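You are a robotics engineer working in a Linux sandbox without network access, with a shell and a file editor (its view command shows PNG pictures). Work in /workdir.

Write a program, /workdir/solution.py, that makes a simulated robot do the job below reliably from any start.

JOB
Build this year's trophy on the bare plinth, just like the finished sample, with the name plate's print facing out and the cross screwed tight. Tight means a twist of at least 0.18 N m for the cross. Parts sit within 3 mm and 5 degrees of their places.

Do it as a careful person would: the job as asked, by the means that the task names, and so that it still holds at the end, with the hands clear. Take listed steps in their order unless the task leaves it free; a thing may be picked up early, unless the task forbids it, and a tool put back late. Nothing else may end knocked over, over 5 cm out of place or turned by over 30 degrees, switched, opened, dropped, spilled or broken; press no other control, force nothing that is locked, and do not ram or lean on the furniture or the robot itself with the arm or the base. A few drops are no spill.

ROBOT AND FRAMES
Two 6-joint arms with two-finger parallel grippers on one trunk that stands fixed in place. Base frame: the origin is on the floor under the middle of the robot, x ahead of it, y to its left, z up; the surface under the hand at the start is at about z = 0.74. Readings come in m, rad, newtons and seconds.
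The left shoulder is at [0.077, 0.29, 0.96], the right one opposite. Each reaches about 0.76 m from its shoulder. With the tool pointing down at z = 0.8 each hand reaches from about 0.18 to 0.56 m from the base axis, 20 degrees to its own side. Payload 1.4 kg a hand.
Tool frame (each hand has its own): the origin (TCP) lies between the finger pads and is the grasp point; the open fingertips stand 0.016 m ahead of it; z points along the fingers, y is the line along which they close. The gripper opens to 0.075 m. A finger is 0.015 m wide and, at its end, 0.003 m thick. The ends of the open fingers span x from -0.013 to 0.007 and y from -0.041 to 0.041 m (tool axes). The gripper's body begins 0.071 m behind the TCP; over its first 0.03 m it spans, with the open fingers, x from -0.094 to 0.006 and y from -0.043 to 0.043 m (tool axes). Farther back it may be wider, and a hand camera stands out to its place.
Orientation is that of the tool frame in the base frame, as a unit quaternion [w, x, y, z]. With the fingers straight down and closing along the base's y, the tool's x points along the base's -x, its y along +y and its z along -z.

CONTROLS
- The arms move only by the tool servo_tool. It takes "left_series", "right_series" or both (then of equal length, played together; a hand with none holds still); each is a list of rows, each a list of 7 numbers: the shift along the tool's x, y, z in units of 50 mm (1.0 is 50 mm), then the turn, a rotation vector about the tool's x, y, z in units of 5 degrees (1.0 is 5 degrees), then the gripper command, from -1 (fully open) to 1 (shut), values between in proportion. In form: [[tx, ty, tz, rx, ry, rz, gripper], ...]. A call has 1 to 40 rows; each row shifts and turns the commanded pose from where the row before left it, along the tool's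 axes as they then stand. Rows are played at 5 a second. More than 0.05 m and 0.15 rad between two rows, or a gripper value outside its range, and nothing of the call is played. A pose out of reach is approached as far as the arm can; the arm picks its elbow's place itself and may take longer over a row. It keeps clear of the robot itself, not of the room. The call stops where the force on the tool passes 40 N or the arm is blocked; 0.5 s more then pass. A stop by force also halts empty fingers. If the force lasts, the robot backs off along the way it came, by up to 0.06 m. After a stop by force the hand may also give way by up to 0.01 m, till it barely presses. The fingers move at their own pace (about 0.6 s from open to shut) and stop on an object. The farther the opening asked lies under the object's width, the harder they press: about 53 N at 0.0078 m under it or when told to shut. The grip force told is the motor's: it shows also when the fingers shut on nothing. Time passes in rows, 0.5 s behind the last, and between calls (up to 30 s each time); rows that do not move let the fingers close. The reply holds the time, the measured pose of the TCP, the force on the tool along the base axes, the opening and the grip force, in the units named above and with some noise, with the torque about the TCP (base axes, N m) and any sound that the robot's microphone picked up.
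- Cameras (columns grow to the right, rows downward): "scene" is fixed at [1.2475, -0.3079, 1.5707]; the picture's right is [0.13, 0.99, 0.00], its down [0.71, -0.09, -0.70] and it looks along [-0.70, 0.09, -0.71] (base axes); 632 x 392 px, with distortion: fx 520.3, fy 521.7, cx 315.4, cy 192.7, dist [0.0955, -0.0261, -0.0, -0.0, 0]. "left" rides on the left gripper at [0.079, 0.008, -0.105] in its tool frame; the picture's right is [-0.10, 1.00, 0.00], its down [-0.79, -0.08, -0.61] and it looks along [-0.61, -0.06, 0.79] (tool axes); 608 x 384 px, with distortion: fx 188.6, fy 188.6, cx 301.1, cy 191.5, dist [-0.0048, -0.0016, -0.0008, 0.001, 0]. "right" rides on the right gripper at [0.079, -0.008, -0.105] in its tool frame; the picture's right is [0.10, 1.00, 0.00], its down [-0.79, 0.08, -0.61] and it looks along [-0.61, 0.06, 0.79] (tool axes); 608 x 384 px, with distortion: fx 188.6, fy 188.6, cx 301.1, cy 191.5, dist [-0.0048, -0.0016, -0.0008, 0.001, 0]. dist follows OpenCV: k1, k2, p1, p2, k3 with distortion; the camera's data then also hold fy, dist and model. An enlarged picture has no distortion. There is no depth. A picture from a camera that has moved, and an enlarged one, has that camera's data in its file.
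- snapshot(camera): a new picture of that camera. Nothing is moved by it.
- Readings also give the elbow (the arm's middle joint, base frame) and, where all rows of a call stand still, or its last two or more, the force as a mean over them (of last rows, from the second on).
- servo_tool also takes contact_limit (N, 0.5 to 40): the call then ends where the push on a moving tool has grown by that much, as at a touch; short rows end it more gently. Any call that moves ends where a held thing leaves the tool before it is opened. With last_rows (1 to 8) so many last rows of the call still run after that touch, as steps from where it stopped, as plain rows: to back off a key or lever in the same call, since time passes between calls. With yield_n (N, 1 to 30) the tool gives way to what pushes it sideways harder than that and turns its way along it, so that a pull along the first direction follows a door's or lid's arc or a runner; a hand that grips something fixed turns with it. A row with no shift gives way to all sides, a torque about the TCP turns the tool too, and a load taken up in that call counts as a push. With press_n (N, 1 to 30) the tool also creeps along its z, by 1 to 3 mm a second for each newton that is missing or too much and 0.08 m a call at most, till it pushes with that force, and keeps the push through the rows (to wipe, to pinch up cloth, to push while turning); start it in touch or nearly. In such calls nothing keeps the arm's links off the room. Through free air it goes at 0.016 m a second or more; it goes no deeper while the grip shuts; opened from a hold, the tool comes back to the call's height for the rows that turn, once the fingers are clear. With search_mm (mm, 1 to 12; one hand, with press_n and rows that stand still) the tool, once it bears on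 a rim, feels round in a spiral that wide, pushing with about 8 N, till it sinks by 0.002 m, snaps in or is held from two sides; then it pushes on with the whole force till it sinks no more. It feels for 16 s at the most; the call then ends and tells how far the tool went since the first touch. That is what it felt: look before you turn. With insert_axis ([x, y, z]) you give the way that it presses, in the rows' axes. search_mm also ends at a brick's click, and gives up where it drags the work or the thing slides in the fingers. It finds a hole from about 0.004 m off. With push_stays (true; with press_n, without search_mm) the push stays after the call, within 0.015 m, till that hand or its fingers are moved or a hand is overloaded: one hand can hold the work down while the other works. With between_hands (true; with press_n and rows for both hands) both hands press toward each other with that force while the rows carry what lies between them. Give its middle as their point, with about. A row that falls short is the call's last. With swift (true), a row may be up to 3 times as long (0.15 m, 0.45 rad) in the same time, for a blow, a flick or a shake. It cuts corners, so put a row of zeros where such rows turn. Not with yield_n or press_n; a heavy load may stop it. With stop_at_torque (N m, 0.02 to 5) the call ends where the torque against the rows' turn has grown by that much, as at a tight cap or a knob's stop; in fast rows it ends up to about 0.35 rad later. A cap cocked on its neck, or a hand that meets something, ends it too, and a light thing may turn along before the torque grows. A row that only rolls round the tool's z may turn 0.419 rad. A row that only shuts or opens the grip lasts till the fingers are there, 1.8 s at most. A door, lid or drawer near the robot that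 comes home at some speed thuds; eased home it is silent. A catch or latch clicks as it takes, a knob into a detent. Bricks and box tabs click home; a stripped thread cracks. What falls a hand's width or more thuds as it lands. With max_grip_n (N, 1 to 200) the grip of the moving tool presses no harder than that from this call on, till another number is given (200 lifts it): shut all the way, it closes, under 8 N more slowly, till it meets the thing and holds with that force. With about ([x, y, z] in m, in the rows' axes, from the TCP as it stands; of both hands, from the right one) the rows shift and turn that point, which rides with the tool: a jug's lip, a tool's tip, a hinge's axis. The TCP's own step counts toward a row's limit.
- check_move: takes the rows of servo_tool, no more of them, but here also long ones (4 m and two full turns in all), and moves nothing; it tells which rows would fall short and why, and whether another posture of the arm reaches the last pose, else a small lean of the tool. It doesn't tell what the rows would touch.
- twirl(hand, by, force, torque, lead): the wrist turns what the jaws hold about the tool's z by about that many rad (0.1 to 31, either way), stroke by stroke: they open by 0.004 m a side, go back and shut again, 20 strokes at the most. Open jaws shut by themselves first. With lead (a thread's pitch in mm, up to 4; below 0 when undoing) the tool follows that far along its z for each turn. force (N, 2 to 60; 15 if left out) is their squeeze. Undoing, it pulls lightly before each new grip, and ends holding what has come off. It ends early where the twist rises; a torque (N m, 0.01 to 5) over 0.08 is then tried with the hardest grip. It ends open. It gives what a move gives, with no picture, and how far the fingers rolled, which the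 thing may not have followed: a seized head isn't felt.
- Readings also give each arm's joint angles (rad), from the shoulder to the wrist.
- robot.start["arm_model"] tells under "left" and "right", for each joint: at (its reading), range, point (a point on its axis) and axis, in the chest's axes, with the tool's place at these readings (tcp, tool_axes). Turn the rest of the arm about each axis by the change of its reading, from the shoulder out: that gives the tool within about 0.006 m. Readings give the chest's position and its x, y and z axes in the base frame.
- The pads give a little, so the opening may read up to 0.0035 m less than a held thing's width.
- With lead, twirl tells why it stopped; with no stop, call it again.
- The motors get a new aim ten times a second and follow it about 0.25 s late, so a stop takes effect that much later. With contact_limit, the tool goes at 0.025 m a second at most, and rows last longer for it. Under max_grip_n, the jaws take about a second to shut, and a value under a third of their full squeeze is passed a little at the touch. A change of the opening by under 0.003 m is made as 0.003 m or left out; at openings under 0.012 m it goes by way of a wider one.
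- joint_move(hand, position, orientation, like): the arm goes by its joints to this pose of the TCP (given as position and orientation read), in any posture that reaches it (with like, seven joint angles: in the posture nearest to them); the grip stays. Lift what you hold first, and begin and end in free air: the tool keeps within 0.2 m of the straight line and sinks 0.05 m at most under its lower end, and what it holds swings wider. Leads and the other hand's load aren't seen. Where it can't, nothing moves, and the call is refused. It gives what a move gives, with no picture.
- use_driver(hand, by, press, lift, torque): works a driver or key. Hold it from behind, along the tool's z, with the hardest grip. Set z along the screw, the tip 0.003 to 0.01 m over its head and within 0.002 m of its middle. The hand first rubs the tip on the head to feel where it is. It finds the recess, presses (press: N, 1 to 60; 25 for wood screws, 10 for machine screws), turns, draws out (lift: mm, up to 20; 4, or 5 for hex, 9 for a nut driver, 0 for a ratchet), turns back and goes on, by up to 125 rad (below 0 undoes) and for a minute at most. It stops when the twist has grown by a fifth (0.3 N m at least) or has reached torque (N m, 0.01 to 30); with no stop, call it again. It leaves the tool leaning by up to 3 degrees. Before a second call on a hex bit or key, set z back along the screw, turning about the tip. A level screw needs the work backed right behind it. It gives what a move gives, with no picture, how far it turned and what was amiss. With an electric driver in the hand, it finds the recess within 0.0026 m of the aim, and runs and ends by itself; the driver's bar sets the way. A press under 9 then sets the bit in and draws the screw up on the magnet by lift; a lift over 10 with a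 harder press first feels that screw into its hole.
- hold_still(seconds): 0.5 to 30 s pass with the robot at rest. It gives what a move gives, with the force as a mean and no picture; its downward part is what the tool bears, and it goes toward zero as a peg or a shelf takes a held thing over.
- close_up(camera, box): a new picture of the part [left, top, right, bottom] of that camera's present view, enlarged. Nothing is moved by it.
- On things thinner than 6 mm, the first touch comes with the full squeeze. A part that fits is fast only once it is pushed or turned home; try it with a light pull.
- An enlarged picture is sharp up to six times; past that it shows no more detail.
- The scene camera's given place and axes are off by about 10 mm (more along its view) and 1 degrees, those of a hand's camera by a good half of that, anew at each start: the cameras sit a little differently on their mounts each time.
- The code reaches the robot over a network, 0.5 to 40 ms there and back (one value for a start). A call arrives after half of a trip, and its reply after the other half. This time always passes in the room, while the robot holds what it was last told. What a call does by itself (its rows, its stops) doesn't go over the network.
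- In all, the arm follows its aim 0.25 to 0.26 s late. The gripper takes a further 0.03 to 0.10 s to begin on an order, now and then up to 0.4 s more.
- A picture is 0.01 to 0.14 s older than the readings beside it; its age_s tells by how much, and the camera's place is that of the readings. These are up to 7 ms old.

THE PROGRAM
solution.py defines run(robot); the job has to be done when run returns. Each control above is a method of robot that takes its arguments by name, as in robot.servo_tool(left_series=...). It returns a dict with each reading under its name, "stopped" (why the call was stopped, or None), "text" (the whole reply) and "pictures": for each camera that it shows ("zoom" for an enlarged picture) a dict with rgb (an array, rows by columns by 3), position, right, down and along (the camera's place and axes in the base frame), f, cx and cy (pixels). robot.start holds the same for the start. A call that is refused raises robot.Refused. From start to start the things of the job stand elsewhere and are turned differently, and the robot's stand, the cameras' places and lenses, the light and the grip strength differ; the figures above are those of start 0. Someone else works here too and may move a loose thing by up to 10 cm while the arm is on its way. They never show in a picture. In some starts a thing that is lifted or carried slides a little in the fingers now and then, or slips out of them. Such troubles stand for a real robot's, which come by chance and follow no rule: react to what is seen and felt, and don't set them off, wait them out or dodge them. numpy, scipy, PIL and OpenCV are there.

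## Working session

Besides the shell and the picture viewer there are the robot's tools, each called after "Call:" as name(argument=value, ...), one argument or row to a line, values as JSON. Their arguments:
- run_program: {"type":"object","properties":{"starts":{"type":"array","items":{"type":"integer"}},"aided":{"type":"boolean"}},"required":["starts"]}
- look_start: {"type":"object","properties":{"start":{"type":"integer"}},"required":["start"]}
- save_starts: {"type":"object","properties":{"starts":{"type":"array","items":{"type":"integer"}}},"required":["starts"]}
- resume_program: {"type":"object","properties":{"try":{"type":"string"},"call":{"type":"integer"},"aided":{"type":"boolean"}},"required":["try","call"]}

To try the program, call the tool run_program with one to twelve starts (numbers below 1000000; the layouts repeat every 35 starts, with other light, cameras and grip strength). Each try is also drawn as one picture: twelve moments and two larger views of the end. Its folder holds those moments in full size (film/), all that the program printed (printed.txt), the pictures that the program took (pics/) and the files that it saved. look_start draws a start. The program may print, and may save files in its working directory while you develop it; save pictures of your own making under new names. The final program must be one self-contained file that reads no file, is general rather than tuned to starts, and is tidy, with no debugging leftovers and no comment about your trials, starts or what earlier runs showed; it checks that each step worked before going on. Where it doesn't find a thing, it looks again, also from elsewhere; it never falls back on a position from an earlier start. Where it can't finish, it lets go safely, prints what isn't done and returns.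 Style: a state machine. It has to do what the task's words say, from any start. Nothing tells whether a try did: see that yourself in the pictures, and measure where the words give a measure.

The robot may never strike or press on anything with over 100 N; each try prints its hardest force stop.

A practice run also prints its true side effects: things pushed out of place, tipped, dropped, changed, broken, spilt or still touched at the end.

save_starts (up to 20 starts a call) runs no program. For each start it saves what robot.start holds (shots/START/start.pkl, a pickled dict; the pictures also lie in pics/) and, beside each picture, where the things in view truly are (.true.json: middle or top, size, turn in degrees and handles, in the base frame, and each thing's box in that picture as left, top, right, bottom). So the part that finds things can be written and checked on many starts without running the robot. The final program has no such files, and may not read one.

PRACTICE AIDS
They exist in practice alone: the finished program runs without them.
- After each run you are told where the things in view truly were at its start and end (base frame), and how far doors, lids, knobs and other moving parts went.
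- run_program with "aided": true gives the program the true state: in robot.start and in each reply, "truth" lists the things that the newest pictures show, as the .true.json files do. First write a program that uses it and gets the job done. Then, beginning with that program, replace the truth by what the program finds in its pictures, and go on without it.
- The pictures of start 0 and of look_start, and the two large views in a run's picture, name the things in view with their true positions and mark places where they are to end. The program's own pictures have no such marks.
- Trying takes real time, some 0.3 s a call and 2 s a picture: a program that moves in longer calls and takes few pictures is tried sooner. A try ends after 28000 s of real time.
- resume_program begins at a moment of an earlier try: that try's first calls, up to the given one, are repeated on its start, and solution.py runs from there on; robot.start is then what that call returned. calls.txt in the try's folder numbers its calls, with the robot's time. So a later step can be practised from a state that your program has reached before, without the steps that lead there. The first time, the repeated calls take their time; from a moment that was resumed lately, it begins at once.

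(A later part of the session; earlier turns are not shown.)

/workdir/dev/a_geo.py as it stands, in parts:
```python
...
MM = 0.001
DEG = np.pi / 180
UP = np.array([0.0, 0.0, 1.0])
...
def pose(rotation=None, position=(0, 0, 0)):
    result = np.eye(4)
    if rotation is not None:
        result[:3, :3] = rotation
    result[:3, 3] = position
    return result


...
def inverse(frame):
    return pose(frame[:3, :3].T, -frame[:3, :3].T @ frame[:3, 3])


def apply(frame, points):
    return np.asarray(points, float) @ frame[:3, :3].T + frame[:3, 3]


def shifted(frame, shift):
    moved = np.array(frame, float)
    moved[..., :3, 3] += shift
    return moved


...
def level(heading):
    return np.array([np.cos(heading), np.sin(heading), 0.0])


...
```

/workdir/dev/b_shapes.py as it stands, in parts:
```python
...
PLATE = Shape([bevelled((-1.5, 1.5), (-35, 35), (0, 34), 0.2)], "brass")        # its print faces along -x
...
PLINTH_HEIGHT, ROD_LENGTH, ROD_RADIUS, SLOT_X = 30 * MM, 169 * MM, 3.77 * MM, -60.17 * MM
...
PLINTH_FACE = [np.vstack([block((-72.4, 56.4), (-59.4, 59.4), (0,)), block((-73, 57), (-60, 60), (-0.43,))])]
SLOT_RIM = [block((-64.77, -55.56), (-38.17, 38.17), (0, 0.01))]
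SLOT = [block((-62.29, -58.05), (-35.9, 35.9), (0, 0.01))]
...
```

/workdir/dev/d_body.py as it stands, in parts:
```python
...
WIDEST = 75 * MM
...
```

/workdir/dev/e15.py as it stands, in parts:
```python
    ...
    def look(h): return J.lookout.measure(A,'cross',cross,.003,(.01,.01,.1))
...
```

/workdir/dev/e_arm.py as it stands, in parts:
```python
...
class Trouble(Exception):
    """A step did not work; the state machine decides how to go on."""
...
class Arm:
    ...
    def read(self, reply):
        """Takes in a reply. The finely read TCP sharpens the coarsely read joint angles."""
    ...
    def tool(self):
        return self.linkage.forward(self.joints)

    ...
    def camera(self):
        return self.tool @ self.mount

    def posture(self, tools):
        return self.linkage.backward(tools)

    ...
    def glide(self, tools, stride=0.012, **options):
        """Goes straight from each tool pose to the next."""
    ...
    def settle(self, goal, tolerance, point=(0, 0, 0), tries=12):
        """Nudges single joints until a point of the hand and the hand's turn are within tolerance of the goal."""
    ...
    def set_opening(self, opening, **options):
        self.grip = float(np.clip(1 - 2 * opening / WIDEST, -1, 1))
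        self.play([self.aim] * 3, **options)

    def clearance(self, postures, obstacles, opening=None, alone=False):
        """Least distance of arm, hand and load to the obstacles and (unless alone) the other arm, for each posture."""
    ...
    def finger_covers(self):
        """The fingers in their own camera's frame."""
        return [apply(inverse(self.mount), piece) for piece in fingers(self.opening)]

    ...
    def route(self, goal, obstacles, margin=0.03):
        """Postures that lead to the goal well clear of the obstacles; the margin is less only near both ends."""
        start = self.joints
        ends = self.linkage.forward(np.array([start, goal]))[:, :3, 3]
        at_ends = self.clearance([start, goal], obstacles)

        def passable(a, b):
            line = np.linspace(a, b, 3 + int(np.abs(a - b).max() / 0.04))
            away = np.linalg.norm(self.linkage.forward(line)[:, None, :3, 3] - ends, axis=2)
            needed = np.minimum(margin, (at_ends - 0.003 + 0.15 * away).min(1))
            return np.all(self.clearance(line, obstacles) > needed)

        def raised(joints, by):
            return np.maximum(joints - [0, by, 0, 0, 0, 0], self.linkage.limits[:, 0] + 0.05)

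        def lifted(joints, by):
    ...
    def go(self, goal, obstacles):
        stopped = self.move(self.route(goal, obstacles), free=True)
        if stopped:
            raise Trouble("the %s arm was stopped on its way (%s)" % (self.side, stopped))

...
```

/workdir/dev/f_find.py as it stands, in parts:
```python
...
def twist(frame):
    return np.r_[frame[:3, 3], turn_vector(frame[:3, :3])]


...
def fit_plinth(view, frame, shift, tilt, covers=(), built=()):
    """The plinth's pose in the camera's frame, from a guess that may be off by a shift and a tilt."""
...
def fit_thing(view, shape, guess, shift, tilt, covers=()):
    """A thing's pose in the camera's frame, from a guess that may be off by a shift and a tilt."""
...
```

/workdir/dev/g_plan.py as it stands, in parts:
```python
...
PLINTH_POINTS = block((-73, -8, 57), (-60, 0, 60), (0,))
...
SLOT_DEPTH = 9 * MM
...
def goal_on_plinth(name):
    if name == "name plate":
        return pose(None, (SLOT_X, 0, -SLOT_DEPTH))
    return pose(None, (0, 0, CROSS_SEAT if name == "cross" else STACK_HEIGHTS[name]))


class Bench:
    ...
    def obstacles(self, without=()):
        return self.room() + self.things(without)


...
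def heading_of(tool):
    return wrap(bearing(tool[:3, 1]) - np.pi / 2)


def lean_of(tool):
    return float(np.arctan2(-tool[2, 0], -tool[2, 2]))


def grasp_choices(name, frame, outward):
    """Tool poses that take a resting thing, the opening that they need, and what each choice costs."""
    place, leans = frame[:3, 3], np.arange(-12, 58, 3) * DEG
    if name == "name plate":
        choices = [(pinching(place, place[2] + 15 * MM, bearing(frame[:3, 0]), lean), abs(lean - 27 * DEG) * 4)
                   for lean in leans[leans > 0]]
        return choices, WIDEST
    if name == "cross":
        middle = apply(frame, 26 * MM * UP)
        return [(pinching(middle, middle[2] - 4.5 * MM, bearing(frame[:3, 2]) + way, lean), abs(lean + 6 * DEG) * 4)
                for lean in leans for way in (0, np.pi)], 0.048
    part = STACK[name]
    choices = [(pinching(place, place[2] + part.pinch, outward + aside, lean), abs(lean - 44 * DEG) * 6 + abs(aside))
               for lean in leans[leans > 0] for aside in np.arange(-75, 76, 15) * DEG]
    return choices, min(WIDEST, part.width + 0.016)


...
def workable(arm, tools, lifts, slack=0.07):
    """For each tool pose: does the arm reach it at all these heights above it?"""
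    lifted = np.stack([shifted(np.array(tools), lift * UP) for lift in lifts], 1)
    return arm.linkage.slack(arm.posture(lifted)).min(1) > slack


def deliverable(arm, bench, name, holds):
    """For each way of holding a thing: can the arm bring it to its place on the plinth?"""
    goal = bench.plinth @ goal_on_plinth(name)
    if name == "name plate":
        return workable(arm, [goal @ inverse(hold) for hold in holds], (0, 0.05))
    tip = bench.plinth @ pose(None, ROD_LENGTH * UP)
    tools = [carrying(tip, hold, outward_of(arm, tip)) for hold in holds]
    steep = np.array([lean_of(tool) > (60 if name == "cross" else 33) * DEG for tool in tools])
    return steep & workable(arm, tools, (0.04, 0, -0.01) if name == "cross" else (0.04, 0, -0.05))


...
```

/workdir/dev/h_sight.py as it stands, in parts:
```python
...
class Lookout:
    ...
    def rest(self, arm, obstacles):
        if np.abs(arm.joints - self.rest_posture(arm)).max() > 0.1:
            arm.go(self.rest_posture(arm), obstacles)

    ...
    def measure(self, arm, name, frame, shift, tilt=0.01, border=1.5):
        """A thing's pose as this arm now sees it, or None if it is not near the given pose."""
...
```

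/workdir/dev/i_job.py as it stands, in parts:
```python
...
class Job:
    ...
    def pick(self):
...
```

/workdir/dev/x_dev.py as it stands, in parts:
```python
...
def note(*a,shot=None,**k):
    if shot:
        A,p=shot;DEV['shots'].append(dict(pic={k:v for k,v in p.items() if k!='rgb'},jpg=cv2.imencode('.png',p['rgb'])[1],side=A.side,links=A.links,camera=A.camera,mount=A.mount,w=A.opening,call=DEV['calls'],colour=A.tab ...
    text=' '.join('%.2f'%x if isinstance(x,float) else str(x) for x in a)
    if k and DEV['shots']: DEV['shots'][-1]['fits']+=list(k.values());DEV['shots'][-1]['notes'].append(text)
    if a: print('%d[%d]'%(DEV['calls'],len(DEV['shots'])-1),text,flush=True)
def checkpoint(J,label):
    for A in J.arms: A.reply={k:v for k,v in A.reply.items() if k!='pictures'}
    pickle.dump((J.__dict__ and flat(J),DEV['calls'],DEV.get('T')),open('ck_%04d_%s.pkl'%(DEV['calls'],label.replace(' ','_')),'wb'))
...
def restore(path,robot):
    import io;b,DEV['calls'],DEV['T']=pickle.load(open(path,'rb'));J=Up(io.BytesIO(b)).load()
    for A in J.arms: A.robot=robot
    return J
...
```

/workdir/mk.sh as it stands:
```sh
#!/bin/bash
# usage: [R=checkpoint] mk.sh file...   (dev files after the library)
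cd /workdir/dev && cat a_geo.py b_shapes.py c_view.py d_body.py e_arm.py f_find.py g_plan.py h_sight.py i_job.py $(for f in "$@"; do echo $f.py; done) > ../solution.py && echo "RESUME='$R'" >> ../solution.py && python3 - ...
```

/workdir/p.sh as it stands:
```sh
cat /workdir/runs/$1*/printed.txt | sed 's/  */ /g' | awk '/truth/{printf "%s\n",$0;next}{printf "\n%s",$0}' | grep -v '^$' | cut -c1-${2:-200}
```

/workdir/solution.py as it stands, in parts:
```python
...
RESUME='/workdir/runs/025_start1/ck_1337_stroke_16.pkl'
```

Call:
resume_program(
  try="025_start1",
  call=1337,
  aided=true,
)

```text
start 1: the program ran to its end; ended at 1517 s after 49 calls; force stops 0; side effects: cup plinth is still touched; cup cross is still touched; picture: runs/029_start1/film.png
truly, at the start (base frame, m): round foot middle [0.336, -0.229, 0.747], turned 10.0 degrees; large ring middle [0.239, -0.11, 0.745], turned -56.0 degrees; cone middle [0.274, 0.227, 0.753], turned 137.0 degrees; medium ring middle [0.553, -0.033, 0.745], turned 83.0 degrees; stem middle [0.251, 0.115, 0.757], turned 72.0 degrees; small ring middle [0.399, 0.208, 0.745], turned -176.0 degrees; collar middle [0.532, 0.142, 0.747], turned 3.0 degrees; neck middle [0.449, -0.253, 0.747], turned -14.0 degrees; crown middle [0.468, 0.121, 0.756], turned 98.0 degrees; name plate middle [0.534, -0.293, 0.76], turned -98.0 degrees; cross middle [0.262, -0.228, 0.748], turned 128.0 degrees; bare plinth middle [0.37, -0.01, 0.84], turned -90.0 degrees; plate holder middle [0.534, -0.293, 0.746], turned -98.0 degrees; sample sign middle [0.603, 0.28, 0.76], turned -90.0 degrees; finished trophy middle [0.676, 0.052, 0.857], turned -122.0 degrees
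truly, at the end (base frame, m): round foot middle [0.377, -0.011, 0.777], turned 77.0 degrees; large ring middle [0.376, -0.01, 0.789], turned -139.0 degrees; cone middle [0.376, -0.01, 0.807], turned 108.0 degrees; medium ring middle [0.377, -0.01, 0.824], turned 77.0 degrees; stem middle [0.377, -0.01, 0.846], turned 113.0 degrees; small ring middle [0.377, -0.01, 0.868], turned 149.0 degrees; collar middle [0.377, -0.011, 0.88], turned -45.0 degrees; neck middle [0.377, -0.01, 0.894], turned 11.0 degrees; crown middle [0.377, -0.01, 0.917], turned 65.0 degrees; name plate middle [0.534, -0.293, 0.76], turned -98.0 degrees; cross middle [0.377, -0.01, 0.952], turned -21.0 degrees; bare plinth middle [0.369, -0.01, 0.84], turned -92.0 degrees; finished trophy middle [0.676, 0.052, 0.857], turned -122.0 degrees; sample sign middle [0.603, 0.28, 0.76], turned -90.0 degrees; plate holder middle [0.534, -0.293, 0.746], turned -98.0 degrees
6  3.26 -5.72] [-0.4  0.1 19.4]
1354[1] measure cross 0.91 [ -0.17  -0.4   -0.16   5.08   5.21 -19.97]
1358[1] settle 2
1359[1] closed 9.00 [-0.5 -0.4  0.2] [0.05, -0.01, 0.14]
1360[1]   play [-0.11, -0.01, 0.67] tau [-0.39  0.09 -0.93 -0.66  0.   -0.6 ] dq [ -8.86  22.91 -23.62  26.82 -38.1  -70.37]
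1361[1]   play [0.11, 0.03, 0.26] tau [ 0.1  -0.07 -0.23 -0.17 -0.2  -0.11] dq [ 0.6  -0.74  0.7  -0.57 -2.34 -2.9 ]
1362[1]   still [0.07, 0.08, 0.27] tau [-0.28  0.06  0.15  0.1  -0.07 -0.12] dq [-0.31 -0.51  1.12 -1.75 -4.63 -7.91]
1362[1] turn -26.72 -30.00 [ 1.83  0.05 -0.16] [ 0.5 -1.3 -0.1] [0.07, 0.08, 0.27] 9.70 [-0.4, 0.3, 20.6]
      truth [(0.952, -21.0), (0.84, -92.0)] 65.0
1365[2] measure cross 0.84 [0.27 1.   0.43 5.78 4.56 9.25]
1365[2] grip kind -90.00
1369[2] 1
1370[2] closed 29.30 [-0.5 -0.1  1.2] [0.05, -0.08, 0.03]
      truth [(0.952, -21.0), (0.84, -92.0)] 65.0
1372[2] joint 3 0.04 tau [ 0.11  0.17 -0.26 -0.27  0.02  0.01] dq [  2.15   0.51  -0.06 -39.37   3.97  -0.99]
1373[2] joint 3 0.08 tau [-0.19 -0.27 -0.79 -0.53  0.07 -0.04] dq [  2.29   0.77  -0.67 -77.86   4.03  -1.04]
1374[2] joint 3 -0.04 tau [ 0.06  0.16  0.05  0.08 -0.08  0.08] dq [ 2.97  1.44 -1.52 38.36  3.99  0.9 ]
1375[2] joint 3 -0.08 tau [-0.25 -0.01  0.16  0.25 -0.01  0.06] dq [ 3.13  1.41 -1.35 76.49  4.64  0.76]
1376[2] joint 3 0 tau [-0.48  0.39  0.64  0.3   0.15 -0.03] dq [ 3.45  1.22 -1.28 -0.41  4.48  0.81]
1377[2] joint 4 0.04 tau [-0.1  -0.23 -0.29 -0.1  -0.15  0.02] dq [  0.48   1.21  -1.24  -0.38 -30.91   0.9 ]
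1378[2] joint 4 0.08 tau [ 0.16 -0.46 -0.54 -0.25 -0.41  0.06] dq [ -0.22   0.95  -1.19  -0.27 -66.7    0.86]
1379[2] joint 4 -0.04 tau [-0.11  0.47  0.78  0.32  0.14 -0.04] dq [ 1.44  1.76 -1.34 -0.6  42.59  0.76]
1380[2] joint 4 -0.08 tau [-0.58  1.23  0.74  0.13  0.59 -0.06] dq [-0.07  1.65 -1.22 -0.49 77.38 -1.18]
1381[2] joint 4 0 tau [-0.06  1.16  0.91  0.33  0.08  0.04] dq [-0.85  1.24 -1.02 -0.23  1.2  -1.12]
1382[2] joint 5 0.04 tau [ 0.01  0.59  0.72  0.24  0.04 -0.19] dq [ -0.44   1.32  -0.9   -0.17   1.42 -39.16]
1383[2] joint 5 0.08 tau [ 0.46  0.34  0.17 -0.17  0.14 -0.66] dq [ -0.75   1.21  -1.12  -0.29   2.54 -74.2 ]
1384[2] joint 5 -0.04 tau [ 0.27  0.07 -0.06  0.03 -0.21  0.32] dq [-0.76  1.25 -1.13 -0.32  2.55 38.8 ]
1385[2] joint 5 -0.08 tau [ 0.17  1.36  0.97  0.5  -0.32  0.71] dq [-0.11  1.28 -1.13 -0.32  2.32 75.85]
1386[2] joint 5 0 tau [ 0.26  1.52  1.44  0.56 -0.13  0.08] dq [-0.81  1.67 -1.76  1.13  1.34 -1.2 ]
real time 153
```

```bash
cd /workdir && sh p.sh 029 250 | head -16 | tail -9
```

```text
1359[1] closed 9.00 [-0.5 -0.4 0.2] [0.05, -0.01, 0.14]
1360[1] play [-0.11, -0.01, 0.67] tau [-0.39 0.09 -0.93 -0.66 0. -0.6 ] dq [ -8.86 22.91 -23.62 26.82 -38.1 -70.37]
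1361[1] play [0.11, 0.03, 0.26] tau [ 0.1 -0.07 -0.23 -0.17 -0.2 -0.11] dq [ 0.6 -0.74 0.7 -0.57 -2.34 -2.9 ]
1362[1] still [0.07, 0.08, 0.27] tau [-0.28 0.06 0.15 0.1 -0.07 -0.12] dq [-0.31 -0.51 1.12 -1.75 -4.63 -7.91]
1362[1] turn -26.72 -30.00 [ 1.83 0.05 -0.16] [ 0.5 -1.3 -0.1] [0.07, 0.08, 0.27] 9.70 [-0.4, 0.3, 20.6] truth [(0.952, -21.0), (0.84, -92.0)] 65.0
1365[2] measure cross 0.84 [0.27 1. 0.43 5.78 4.56 9.25]
1365[2] grip kind -90.00
1369[2] 1
1370[2] closed 29.30 [-0.5 -0.1 1.2] [0.05, -0.08, 0.03] truth [(0.952, -21.0), (0.84, -92.0)] 65.0
```

```bash
cd /workdir
cat > dev/e16.py <<'E'
def tr(robot,n='name plate'):
    r=robot.snapshot(camera='scene');T={t['name']:t for t in r['truth']}
    print('      truth',[(t['centre'],t['yaw'],t['tilt']) for t in (T.get(n),T.get('bare plinth'),T.get('plate holder')) if t])
    return T
def main(robot):
    J=restore(RESUME,robot);A=J.arm;B=J.bench
    A.glide([shifted(A.tool,.05*UP)],free=True);J.lookout.rest(A,B.obstacles())
    J.name='name plate';B.loose.pop('plate holder',None);print(B.loose.keys());tr(robot)
    J.pick();tr(robot);A=J.arm
    checkpoint(J,'plate')
    goal=lambda P,lift: shifted(P@goal_on_plinth('name plate'),(SLOT_DEPTH+lift)*UP)@inverse(J.hold)
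    P=B.plinth
    note('clear',A.clearance(A.posture(np.array([goal(P,l) for l in(.04,.02,0)])),B.obstacles()))
    A.go(A.posture(goal(P,.035)),B.obstacles());A.load=None
    def see(P,shift):
        view=A.look(np.vstack([apply(P,PLINTH_POINTS),apply(A.tool@J.hold,PLATE.corners)]),1.1);into=inverse(A.camera)
        fit=fit_thing(view,PLATE,into@A.tool@J.hold,.002,.02,A.finger_covers())
        pf=fit_plinth(view,into@P,shift,.015,A.finger_covers()+[apply(fit.frame,PLATE.points)],B.built)
        note('see',fit.support,twist(inverse(into@A.tool@J.hold)@fit.frame)/MM,pf.support,twist(inverse(into@P)@pf.frame)/MM,'rel',twist(inverse(pf.frame@pose(None,(SLOT_X,0,0)))@fit.frame)/MM,fit=(PLATE.pieces,fit.frame),f2=(PLINTH_FACE,pf.frame),f3=(SLOT_RIM,pf.frame),f4=(SLOT,pf.frame))
        return A.camera@pf.frame,inverse(A.tool)@A.camera@fit.frame
    P,J.hold=see(P,.008)
    A.glide([goal(P,.008)]);P,_=see(P,.003)
    for dx,dy in((0,0),(1.5,0),(-1.5,0),(0,2),(2.8,0),(0,0)):
        t=shifted(goal(P,.002),(dx*MM,dy*MM,0))
        A.glide([t]);note('settle',A.settle(t,(.0003,.0003,.0007),J.hold[:3,3]));see(P,.002)
        A.glide([shifted(t,-.008*UP)],.002)
        note('down',dx,dy,twist(inverse(P@pose(None,(SLOT_X,0,0)))@A.tool@J.hold)/MM,A.force);tr(robot);see(P,.002)
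        if (dx,dy)!=(0,0) or not hasattr(J,'x'): A.glide([goal(P,.006)]);_,J.hold=see(P,.002)
        J.x=1
    A.glide([shifted(t,-.014*UP)],.002);note('down',twist(inverse(P@pose(None,(SLOT_X,0,0)))@A.tool@J.hold)/MM,A.force);tr(robot)
    A.set_opening(WIDEST);tr(robot);A.glide([shifted(A.tool,.03*UP-.02*level(heading_of(A.tool)))]);tr(robot)
    J.lookout.measure(A,'name plate',P@goal_on_plinth('name plate'),.003,.05)
E
R=$(ls /workdir/runs/025_start1/ck_*stroke_16.pkl) ./mk.sh x_truth x_dev e16
```

```text
(no output)
```

Call:
resume_program(
  try="025_start1",
  call=1337,
  aided=true,
)

```text
start 1: the program ran to its end; ended at 1985 s after 244 calls; force stops 1, the hardest at 40 N; side effects: none; picture: runs/030_start1/film.png
truly, at the start (base frame, m): round foot middle [0.336, -0.229, 0.747], turned 10.0 degrees; large ring middle [0.239, -0.11, 0.745], turned -56.0 degrees; cone middle [0.274, 0.227, 0.753], turned 137.0 degrees; medium ring middle [0.553, -0.033, 0.745], turned 83.0 degrees; stem middle [0.251, 0.115, 0.757], turned 72.0 degrees; small ring middle [0.399, 0.208, 0.745], turned -176.0 degrees; collar middle [0.532, 0.142, 0.747], turned 3.0 degrees; neck middle [0.449, -0.253, 0.747], turned -14.0 degrees; crown middle [0.468, 0.121, 0.756], turned 98.0 degrees; name plate middle [0.534, -0.293, 0.76], turned -98.0 degrees; cross middle [0.262, -0.228, 0.748], turned 128.0 degrees; bare plinth middle [0.37, -0.01, 0.84], turned -90.0 degrees; plate holder middle [0.534, -0.293, 0.746], turned -98.0 degrees; sample sign middle [0.603, 0.28, 0.76], turned -90.0 degrees; finished trophy middle [0.676, 0.052, 0.857], turned -122.0 degrees
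truly, at the end (base frame, m): round foot middle [0.376, 0.054, 0.777], turned 26.0 degrees; large ring middle [0.376, 0.055, 0.789], turned 169.0 degrees; cone middle [0.376, 0.055, 0.807], turned 57.0 degrees; medium ring middle [0.376, 0.054, 0.825], turned 25.0 degrees; stem middle [0.376, 0.055, 0.846], turned 62.0 degrees; small ring middle [0.376, 0.055, 0.868], turned 97.0 degrees; collar middle [0.376, 0.054, 0.88], turned -96.0 degrees; neck middle [0.376, 0.055, 0.894], turned -41.0 degrees; crown middle [0.377, 0.055, 0.917], turned 14.0 degrees; name plate middle [0.325, 0.082, 0.771], turned -125.0 degrees; cross middle [0.376, 0.054, 0.952], turned -52.0 degrees; bare plinth middle [0.371, 0.061, 0.84], turned -143.0 degrees; finished trophy middle [0.676, 0.052, 0.857], turned -122.0 degrees; sample sign middle [0.603, 0.28, 0.76], turned -90.0 degrees; plate holder middle [0.532, -0.293, 0.746], turned -98.0 degrees
 81.62  297.29 -238.52   84.48]
1495[13] settle -1
1496[14] see 0.95 [ 0.22  0.17 -0.14  0.55  2.25 -0.87] 0.04 [-4.38  6.73 -5.78 28.75 29.04 12.5 ] rel [  33.01   79.9    82.41  215.3  -186.82   54.97]
1499[14] down 0 2 [  41.45   93.93   78.04  298.65 -233.77   54.67] [-3.1 -4.3  4.1]
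      truth [([0.356, 0.072, 0.858], -85.0, 21), ([0.374, 0.067, 0.845], -144.0, 6), ([0.532, -0.293, 0.746], -98.0, 0)]
1501[15] see 0.95 [ 0.05 -0.06  0.    0.15 -0.54 -0.44] 0.05 [ -1.66  -3.07   1.15 -13.19   0.94 -10.19] rel [  42.1    95.74   78.14  313.18 -234.08   62.86]
1504[16] see 0.95 [ 0.09  0.01 -0.05  0.3   0.51 -1.6 ] 0.04 [  1.35  -5.13   2.6  -16.76 -12.42 -14.32] rel [  35.45   92.2    76.99  297.05 -205.81   79.45]
1530[16] settle -1
1531[17] see 0.96 [-0.09  0.17  0.08 -1.38 -0.84 -1.14] 0.04 [  5.31   2.66   4.37   6.19 -32.78   9.57] rel [  25.59   77.56   75.51  226.44 -121.29   60.54]
1534[17] down 2.80 0 [  44.25   94.48   77.81  300.55 -237.1    66.68] [-1.5 -2.6  2.5]
      truth [([0.359, 0.073, 0.858], -84.0, 21), ([0.377, 0.067, 0.845], -144.0, 6), ([0.532, -0.293, 0.746], -98.0, 0)]
1536[18] see 0.93 [ 0.03 -0.02  0.02 -0.1  -2.05 -1.55] 0.04 [  0.35  -4.01   1.63 -14.5   -4.5  -15.66] rel [  42.75   97.09   77.7   317.15 -232.64   77.91]
1539[19] see 0.92 [ 0.12  0.07 -0.12  0.08  2.39 -0.73] 0.04 [-2.27 -1.33 -3.33  3.24 19.12 -7.99] rel [  37.06   88.4    79.69  269.84 -230.46   74.21]
1565[19] settle -1
1566[20] see 0.95 [-0.13  0.1   0.09  1.15 -0.73  1.78] 0.05 [  4.81   0.26   5.14  -0.3  -30.43   4.96] rel [  24.25   74.76   72.03  249.74 -144.03   56.82]
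1569[20] down 0 0 [  43.88   89.37   77.01  283.01 -238.45   53.62] [-4.3 -4.6  2.3]
      truth [([0.357, 0.068, 0.858], -85.0, 21), ([0.378, 0.066, 0.844], -143.0, 5), ([0.532, -0.293, 0.746], -98.0, 0)]
1571[21] see 0.97 [-0.02 -0.03  0.04  0.97 -0.82 -0.43] 0.06 [ -0.14  -3.74   2.12 -17.82  -4.15  -8.41] rel [  43.54   91.58   76.63  302.88 -234.44   58.8 ]
1574[21] down [  46.44   93.68   77.19  302.29 -248.21   49.1 ] [-4.2 -5.7  2.6]
      truth [([0.36, 0.072, 0.857], -85.0, 22), ([0.379, 0.066, 0.844], -143.0, 5), ([0.532, -0.293, 0.746], -98.0, 0)]
      truth [([0.327, 0.084, 0.779], -124.0, 88), ([0.379, 0.066, 0.844], -143.0, 5), ([0.532, -0.293, 0.746], -98.0, 0)]
      truth [([0.325, 0.082, 0.771], -125.0, 90), ([0.371, 0.061, 0.84], -143.0, 0), ([0.532, -0.293, 0.746], -98.0, 0)]
1581[22] measure name plate 0.04 [ 0.03 -0.03 -0.16  8.11 -7.51  4.61]
real time 1482
```

```bash
cd /workdir && sh p.sh 030 250 | head -40
```

```text
dict_keys(['name plate', 'holder']) truth [([0.534, -0.293, 0.76], -98.0, 0), ([0.369, -0.01, 0.84], -92.0, 0), ([0.534, -0.293, 0.746], -98.0, 0)]
1343[-1] pick name plate right 21.00 -8.00 5.20
1346[0] measure name plate 1.00 [-3.38 -5.36 -0.85 6.69 -0.22 -6.24]
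1349[1] measure name plate 0.57 [ 0.16 0.12 -1.09 -8.05 -2.97 -2.91]
1353[1] settle 2 [ 0.44 -0.03 -0.18]
1354[1] closed 69.40 25.80
1357[2] measure name plate 1.00 [ -0.49 -0.26 0.37 -11.79 -3.23 -7.83] truth [([0.531, -0.293, 0.799], -98.0, 1), ([0.532, -0.293, 0.746], -98.0, 0)]
1358[2] clear [-0.02 -0.02 -0.02]
 ! 1360 stopped (right hand): the force on the tool passed its limit at 40 N (the readings are from after the stop); the commanded pose is now the measured one []
1361[3] see 0.99 [ 0.14 0.08 -0.23 -5.11 4.18 -4.36] 0.05 [ -1.76 -9.09 -2.15 -21.3 10.04 -18.5 ] rel [ 9.04 65.57 82.69 190.79 -105.18 76.78]
1364[4] see 0.96 [-0.03 -0.25 -0.08 -0.05 1.04 -0.55] 0.04 [-1.2 2.83 -2.03 12.26 9.71 9.32] rel [ 29.9 90.01 80.86 277. -207.7 75.13]
1390[4] settle -1
1391[5] see 0.96 [ 0.07 -0.04 -0.15 -1.22 2.41 -3.08] 0.05 [-3.95 7.58 -5.54 27.72 29.29 25.44] rel [ 30.69 80.5 83.11 223.22 -194.27 45.73]
1394[5] down 0 0 [ 31.96 91.89 78.74 289.31 -217.47 82.81] [-3.1 -6.1 5.5] truth [([0.347, 0.07, 0.86], -84.0, 20), ([0.365, 0.065, 0.846], -143.0, 7), ([0.532, -0.293, 0.746], -98.0, 0)]
1396[6] see 0.88 [-0.04 -0.17 -0.09 0.54 1.38 -1.36] 0.03 [ 1.98 -3.56 2.04 -9.51 -12.16 -3.91] rel [ 30.55 94.46 77.83 300.26 -203.68 82.81]
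1399[7] see 0.91 [ 0.01 -0.09 -0.11 0.54 0.95 -1.89] 0.05 [ 2.52 -0.86 2.95 -3.58 -13.93 1.27] rel [ 31.39 92.06 76.89 290.82 -205.62 70.04]
1425[7] settle -1
1426[8] see 0.93 [-0.03 0. -0.01 1.42 3.75 -0.65] 0.04 [ 5.27 -1.07 5.19 -3.57 -32.37 1.05] rel [ 23.62 85.71 74.56 294.1 -152.91 73.71]
1429[8] down 1.50 0 [ 35.88 93.29 78.59 298.39 -220.76 74.6 ] [-4.2 -5.8 2.2] truth [([0.35, 0.072, 0.859], -84.0, 21), ([0.368, 0.067, 0.846], -145.0, 7), ([0.532, -0.293, 0.746], -98.0, 0)]
1431[9] see 0.90 [ 0.07 0.01 -0.02 0.21 1.79 -0.89] 0.04 [ -1.48 -3.13 0.76 -17.33 3.47 -7.54] rel [ 36.44 94.9 79.4 316.6 -221.9 80.12]
1434[10] see 0.93 [-0.05 0.04 0.05 0.07 1.5 -1. ] 0.04 [ -0.37 -4.18 0.96 -15.47 -2.51 -10.85] rel [ 34.53 95.03 79.19 309.02 -215. 82.64]
1460[10] settle -1
1461[11] see 0.96 [ 0.03 0.08 -0.1 -0.55 1.74 -1.27] 0.03 [ 5.46 1.82 5.25 3.29 -33.35 8.19] rel [ 24.67 82.79 75.19 245.26 -129.26 52.28]
1464[11] down -1.50 0 [ 39.1 92.78 77.94 294.71 -235.68 69.37] [-4.3 -5.7 2.7] truth [([0.353, 0.071, 0.858], -84.0, 21), ([0.371, 0.067, 0.845], -145.0, 6), ([0.532, -0.293, 0.746], -98.0, 0)]
1466[12] see 0.94 [-0.02 -0.07 0.04 0.36 -0.41 -0.89] 0.04 [ -0.67 -4.19 1.18 -15.1 -4.28 -17.33] rel [ 38.41 95.36 78.31 312.4 -229.76 83.2 ]
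1469[13] see 0.89 [-0.1 -0.02 0.06 -0.33 -0.72 -1.49] 0.04 [ -3.75 -2.86 -3.07 -2.89 22.41 -12.83] rel [ 36.92 93.57 81.62 297.29 -238.52 84.48]
1495[13] settle -1
1496[14] see 0.95 [ 0.22 0.17 -0.14 0.55 2.25 -0.87] 0.04 [-4.38 6.73 -5.78 28.75 29.04 12.5 ] rel [ 33.01 79.9 82.41 215.3 -186.82 54.97]
1499[14] down 0 2 [ 41.45 93.93 78.04 298.65 -233.77 54.67] [-3.1 -4.3 4.1] truth [([0.356, 0.072, 0.858], -85.0, 21), ([0.374, 0.067, 0.845], -144.0, 6), ([0.532, -0.293, 0.746], -98.0, 0)]
1501[15] see 0.95 [ 0.05 -0.06 0. 0.15 -0.54 -0.44] 0.05 [ -1.66 -3.07 1.15 -13.19 0.94 -10.19] rel [ 42.1 95.74 78.14 313.18 -234.08 62.86]
1504[16] see 0.95 [ 0.09 0.01 -0.05 0.3 0.51 -1.6 ] 0.04 [ 1.35 -5.13 2.6 -16.76 -12.42 -14.32] rel [ 35.45 92.2 76.99 297.05 -205.81 79.45]
1530[16] settle -1
1531[17] see 0.96 [-0.09 0.17 0.08 -1.38 -0.84 -1.14] 0.04 [ 5.31 2.66 4.37 6.19 -32.78 9.57] rel [ 25.59 77.56 75.51 226.44 -121.29 60.54]
1534[17] down 2.80 0 [ 44.25 94.48 77.81 300.55 -237.1 66.68] [-1.5 -2.6 2.5] truth [([0.359, 0.073, 0.858], -84.0, 21), ([0.377, 0.067, 0.845], -144.0, 6), ([0.532, -0.293, 0.746], -98.0, 0)]
1536[18] see 0.93 [ 0.03 -0.02 0.02 -0.1 -2.05 -1.55] 0.04 [ 0.35 -4.01 1.63 -14.5 -4.5 -15.66] rel [ 42.75 97.09 77.7 317.15 -232.64 77.91]
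1539[19] see 0.92 [ 0.12 0.07 -0.12 0.08 2.39 -0.73] 0.04 [-2.27 -1.33 -3.33 3.24 19.12 -7.99] rel [ 37.06 88.4 79.69 269.84 -230.46 74.21]
1565[19] settle -1
1566[20] see 0.95 [-0.13 0.1 0.09 1.15 -0.73 1.78] 0.05 [ 4.81 0.26 5.14 -0.3 -30.43 4.96] rel [ 24.25 74.76 72.03 249.74 -144.03 56.82]
1569[20] down 0 0 [ 43.88 89.37 77.01 283.01 -238.45 53.62] [-4.3 -4.6 2.3] truth [([0.357, 0.068, 0.858], -85.0, 21), ([0.378, 0.066, 0.844], -143.0, 5), ([0.532, -0.293, 0.746], -98.0, 0)]
1571[21] see 0.97 [-0.02 -0.03 0.04 0.97 -0.82 -0.43] 0.06 [ -0.14 -3.74 2.12 -17.82 -4.15 -8.41] rel [ 43.54 91.58 76.63 302.88 -234.44 58.8 ]
```

```bash
cd /workdir && ls runs/016_start1/*.pkl | head -3; python3 - <<'E'
p='dev/e_arm.py';s=open(p).read()
s=s.replace('''        at_ends = self.clearance([start, goal], obstacles)
''','''        at_ends = self.clearance([start, goal], obstacles)
        if not at_ends[1] > 0:
            raise Trouble("the %s arm has no room where it is to go" % self.side)
''')
open(p,'w').write(s)
p='dev/g_plan.py';s=open(p).read()
s=s.replace('''        return workable(arm, [goal @ inverse(hold) for hold in holds], (0, 0.05))
''','''        tools = np.array([goal @ inverse(hold) for hold in holds])
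        return np.array([lean_of(tool) > 38 * DEG for tool in tools]) & workable(arm, tools, (0, 0.05))
''').replace("abs(lean - 27 * DEG) * 4","abs(lean - 42 * DEG) * 4")
open(p,'w').write(s)
p='dev/e16.py';s=open(p).read()
s=s.replace("""    J=restore(RESUME,robot);A=J.arm;B=J.bench
    A.glide([shifted(A.tool,.05*UP)],free=True);J.lookout.rest(A,B.obstacles())
""","""    J=restore(RESUME,robot);B=J.bench
""").replace("        return A.camera@pf.frame","        assert pf.support>.5\n        return A.camera@pf.frame")
open(p,'w').write(s)
E
R=$(ls /workdir/runs/016_start1/ck_*pick_round_foot.pkl) ./mk.sh x_truth x_dev e16
```

```text
runs/016_start1/ck_0072_pick_round_foot.pkl
runs/016_start1/ck_0093_thread_round_foot.pkl
runs/016_start1/ck_0136_pick_large_ring.pkl
```

Call:
resume_program(
  try="016_start1",
  call=72,
  aided=true,
)

```text
start 1: the program ran to its end; ended at 174 s after 52 calls; force stops 0; side effects: cup plate is still touched; picture: runs/031_start1/film.png
truly, at the start (base frame, m): round foot middle [0.336, -0.229, 0.747], turned 10.0 degrees; large ring middle [0.239, -0.11, 0.745], turned -56.0 degrees; cone middle [0.274, 0.227, 0.753], turned 137.0 degrees; medium ring middle [0.553, -0.033, 0.745], turned 83.0 degrees; stem middle [0.251, 0.115, 0.757], turned 72.0 degrees; small ring middle [0.399, 0.208, 0.745], turned -176.0 degrees; collar middle [0.532, 0.142, 0.747], turned 3.0 degrees; neck middle [0.449, -0.253, 0.747], turned -14.0 degrees; crown middle [0.468, 0.121, 0.756], turned 98.0 degrees; name plate middle [0.534, -0.293, 0.76], turned -98.0 degrees; cross middle [0.262, -0.228, 0.748], turned 128.0 degrees; bare plinth middle [0.37, -0.01, 0.84], turned -90.0 degrees; plate holder middle [0.534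, -0.293, 0.746], turned -98.0 degrees; sample sign middle [0.603, 0.28, 0.76], turned -90.0 degrees; finished trophy middle [0.676, 0.052, 0.857], turned -122.0 degrees
truly, at the end (base frame, m): round foot middle [0.336, -0.229, 0.747], turned 10.0 degrees; large ring middle [0.239, -0.11, 0.745], turned -56.0 degrees; cone middle [0.274, 0.227, 0.753], turned 137.0 degrees; medium ring middle [0.553, -0.033, 0.745], turned 83.0 degrees; stem middle [0.251, 0.115, 0.757], turned 72.0 degrees; small ring middle [0.399, 0.208, 0.745], turned -176.0 degrees; collar middle [0.532, 0.142, 0.747], turned 3.0 degrees; neck middle [0.449, -0.253, 0.747], turned -14.0 degrees; crown middle [0.468, 0.121, 0.756], turned 98.0 degrees; name plate middle [0.306, -0.028, 0.841], turned -90.0 degrees; cross middle [0.262, -0.228, 0.748], turned 128.0 degrees; bare plinth middle [0.37, -0.01, 0.84], turned -90.0 degrees; plate holder middle [0.533, -0.293, 0.746], turned -98.0 degrees; finished trophy middle [0.676, 0.052, 0.857], turned -122.0 degrees; sample sign middle [0.603, 0.28, 0.76], turned -90.0 degrees
dict_keys(['round foot', 'large ring', 'cone', 'medium ring', 'stem', 'small ring', 'collar', 'neck', 'crown', 'name plate', 'cross', 'holder'])
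      truth [([0.534, -0.293, 0.76], -98.0, 0), ([0.37, -0.01, 0.84], -90.0, 0), ([0.534, -0.293, 0.746], -98.0, 0)]
74[-1] pick name plate right 39.00 -8.00 6.94
77[0] measure name plate 1.00 [-2.78 -5.26 -0.88  3.81 -0.13 -3.9 ]
80[1] measure name plate 0.91 [  1.37   0.05  -1.02  -4.93 -41.31  -1.53]
86[1] settle 3 [0.52 0.02 0.46]
87[1] closed 69.60 26.20
90[2] measure name plate 1.00 [ -0.26   0.01   0.68  -1.1  -42.22  -9.01]
      truth [([0.53, -0.293, 0.799], -98.0, 1), ([0.533, -0.293, 0.746], -98.0, 0)]
91[2] clear [ 0.02 -0.   -0.02]
94[3] see 0.98 [ 0.21 -0.11 -0.08 -0.84 -1.83 -7.74] 1.00 [ 0.3   1.13  1.14  2.43 13.17 -2.97] rel [ -1.74  -1.47  32.29 -11.11  -3.86  -5.93]
97[4] see 0.97 [-0.12  0.06  0.04 -1.19 -2.17 -2.97] 0.99 [-0.22  0.48  2.14 -1.43 -1.29 -0.73] rel [ -5.8   -6.95  24.54 -43.26  18.07  -3.93]
123[4] settle -1
124[5] see 0.94 [ 0.04  0.05 -0.    0.69 -2.74  5.63] 0.38 [  2.01   6.6    4.89  18.32 -12.2    3.3 ] rel [-15.88 -26.57  47.09 -96.73  44.35  -1.48]
Traceback (most recent call last):
  File "solution.py", line 1399, in run
    try: main(robot)
         ~~~~^^^^^^^
  File "solution.py", line 1426, in main
    A.glide([t]);note('settle',A.settle(t,(.0003,.0003,.0007),J.hold[:3,3]));see(P,.002)
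                                                                             ~~~^^^^^^^^
  File "solution.py", line 1420, in see
    assert pf.support>.5
           ^^^^^^^^^^^^^
AssertionError
real time 156
```

```bash
cd /workdir && sh p.sh 031 250 | grep -v '^[0-9]*\[[0-9]*\] see' | head -40; sh p.sh 031 250 | grep see | sed 's/\[[^]]*\] 0/ 0/; s/\[[^]]*\] rel/rel/' | head -20
```

```text
dict_keys(['round foot', 'large ring', 'cone', 'medium ring', 'stem', 'small ring', 'collar', 'neck', 'crown', 'name plate', 'cross', 'holder']) truth [([0.534, -0.293, 0.76], -98.0, 0), ([0.37, -0.01, 0.84], -90.0, 0), ([0.534, -0.293, 0.746], -98.0
74[-1] pick name plate right 39.00 -8.00 6.94
77[0] measure name plate 1.00 [-2.78 -5.26 -0.88 3.81 -0.13 -3.9 ]
80[1] measure name plate 0.91 [ 1.37 0.05 -1.02 -4.93 -41.31 -1.53]
86[1] settle 3 [0.52 0.02 0.46]
87[1] closed 69.60 26.20
90[2] measure name plate 1.00 [ -0.26 0.01 0.68 -1.1 -42.22 -9.01] truth [([0.53, -0.293, 0.799], -98.0, 1), ([0.533, -0.293, 0.746], -98.0, 0)]
91[2] clear [ 0.02 -0. -0.02]
123[4] settle -1
Traceback (most recent call last):
 File "solution.py", line 1399, in run
 try: main(robot)
 ~~~~^^^^^^^
 File "solution.py", line 1426, in main
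 A.glide([t]);note('settle',A.settle(t,(.0003,.0003,.0007),J.hold[:3,3]));see(P,.002)
 ~~~^^^^^^^^
 File "solution.py", line 1420, in see
 assert pf.support>.5
 ^^^^^^^^^^^^^
AssertionError
real time 156
94[3] see 0.98 [ 0.21 -0.11 -0.08 -0.84 -1.83 -7.74] 1.00 rel [ -1.74 -1.47 32.29 -11.11 -3.86 -5.93]
97[4] see 0.97  0.99 rel [ -5.8 -6.95 24.54 -43.26 18.07 -3.93]
124[5] see 0.94  0.38 rel [-15.88 -26.57 47.09 -96.73 44.35 -1.48]
 A.glide([t]);note('settle',A.settle(t,(.0003,.0003,.0007),J.hold[:3,3]));see(P,.002)
 File "solution.py", line 1420, in see
```

```bash
cd /workdir && ls && wc -l dev/[a-i]_*.py dev/x_*.py dev/e1[0-9].py && cat mk.sh p.sh
```

```text
dev
grid.py
lay.py
mk.sh
mont.py
p.sh
pics
runs
sh.py
shots
solution.py
start0
tab.py
v
   85 dev/a_geo.py
   67 dev/b_shapes.py
  213 dev/c_view.py
  128 dev/d_body.py
  275 dev/e_arm.py
  167 dev/f_find.py
  166 dev/g_plan.py
  120 dev/h_sight.py
  124 dev/i_job.py
   16 dev/x_common.py
   38 dev/x_dev.py
   18 dev/x_truth.py
   13 dev/e10.py
   26 dev/e11.py
   35 dev/e12.py
   25 dev/e13.py
   28 dev/e14.py
   57 dev/e15.py
   32 dev/e16.py
 1633 total
#!/bin/bash
# usage: [R=checkpoint] mk.sh file...   (dev files after the library)
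cd /workdir/dev && cat a_geo.py b_shapes.py c_view.py d_body.py e_arm.py f_find.py g_plan.py h_sight.py i_job.py $(for f in "$@"; do echo $f.py; done) > ../solution.py && echo "RESUME='$R'" >> ../solution.py && python3 -m py_compile ../solution.py && rm -rf ../__pycache__
cat /workdir/runs/$1*/printed.txt | sed 's/  */ /g' | awk '/truth/{printf "%s\n",$0;next}{printf "\n%s",$0}' | grep -v '^$' | cut -c1-${2:-200}
```

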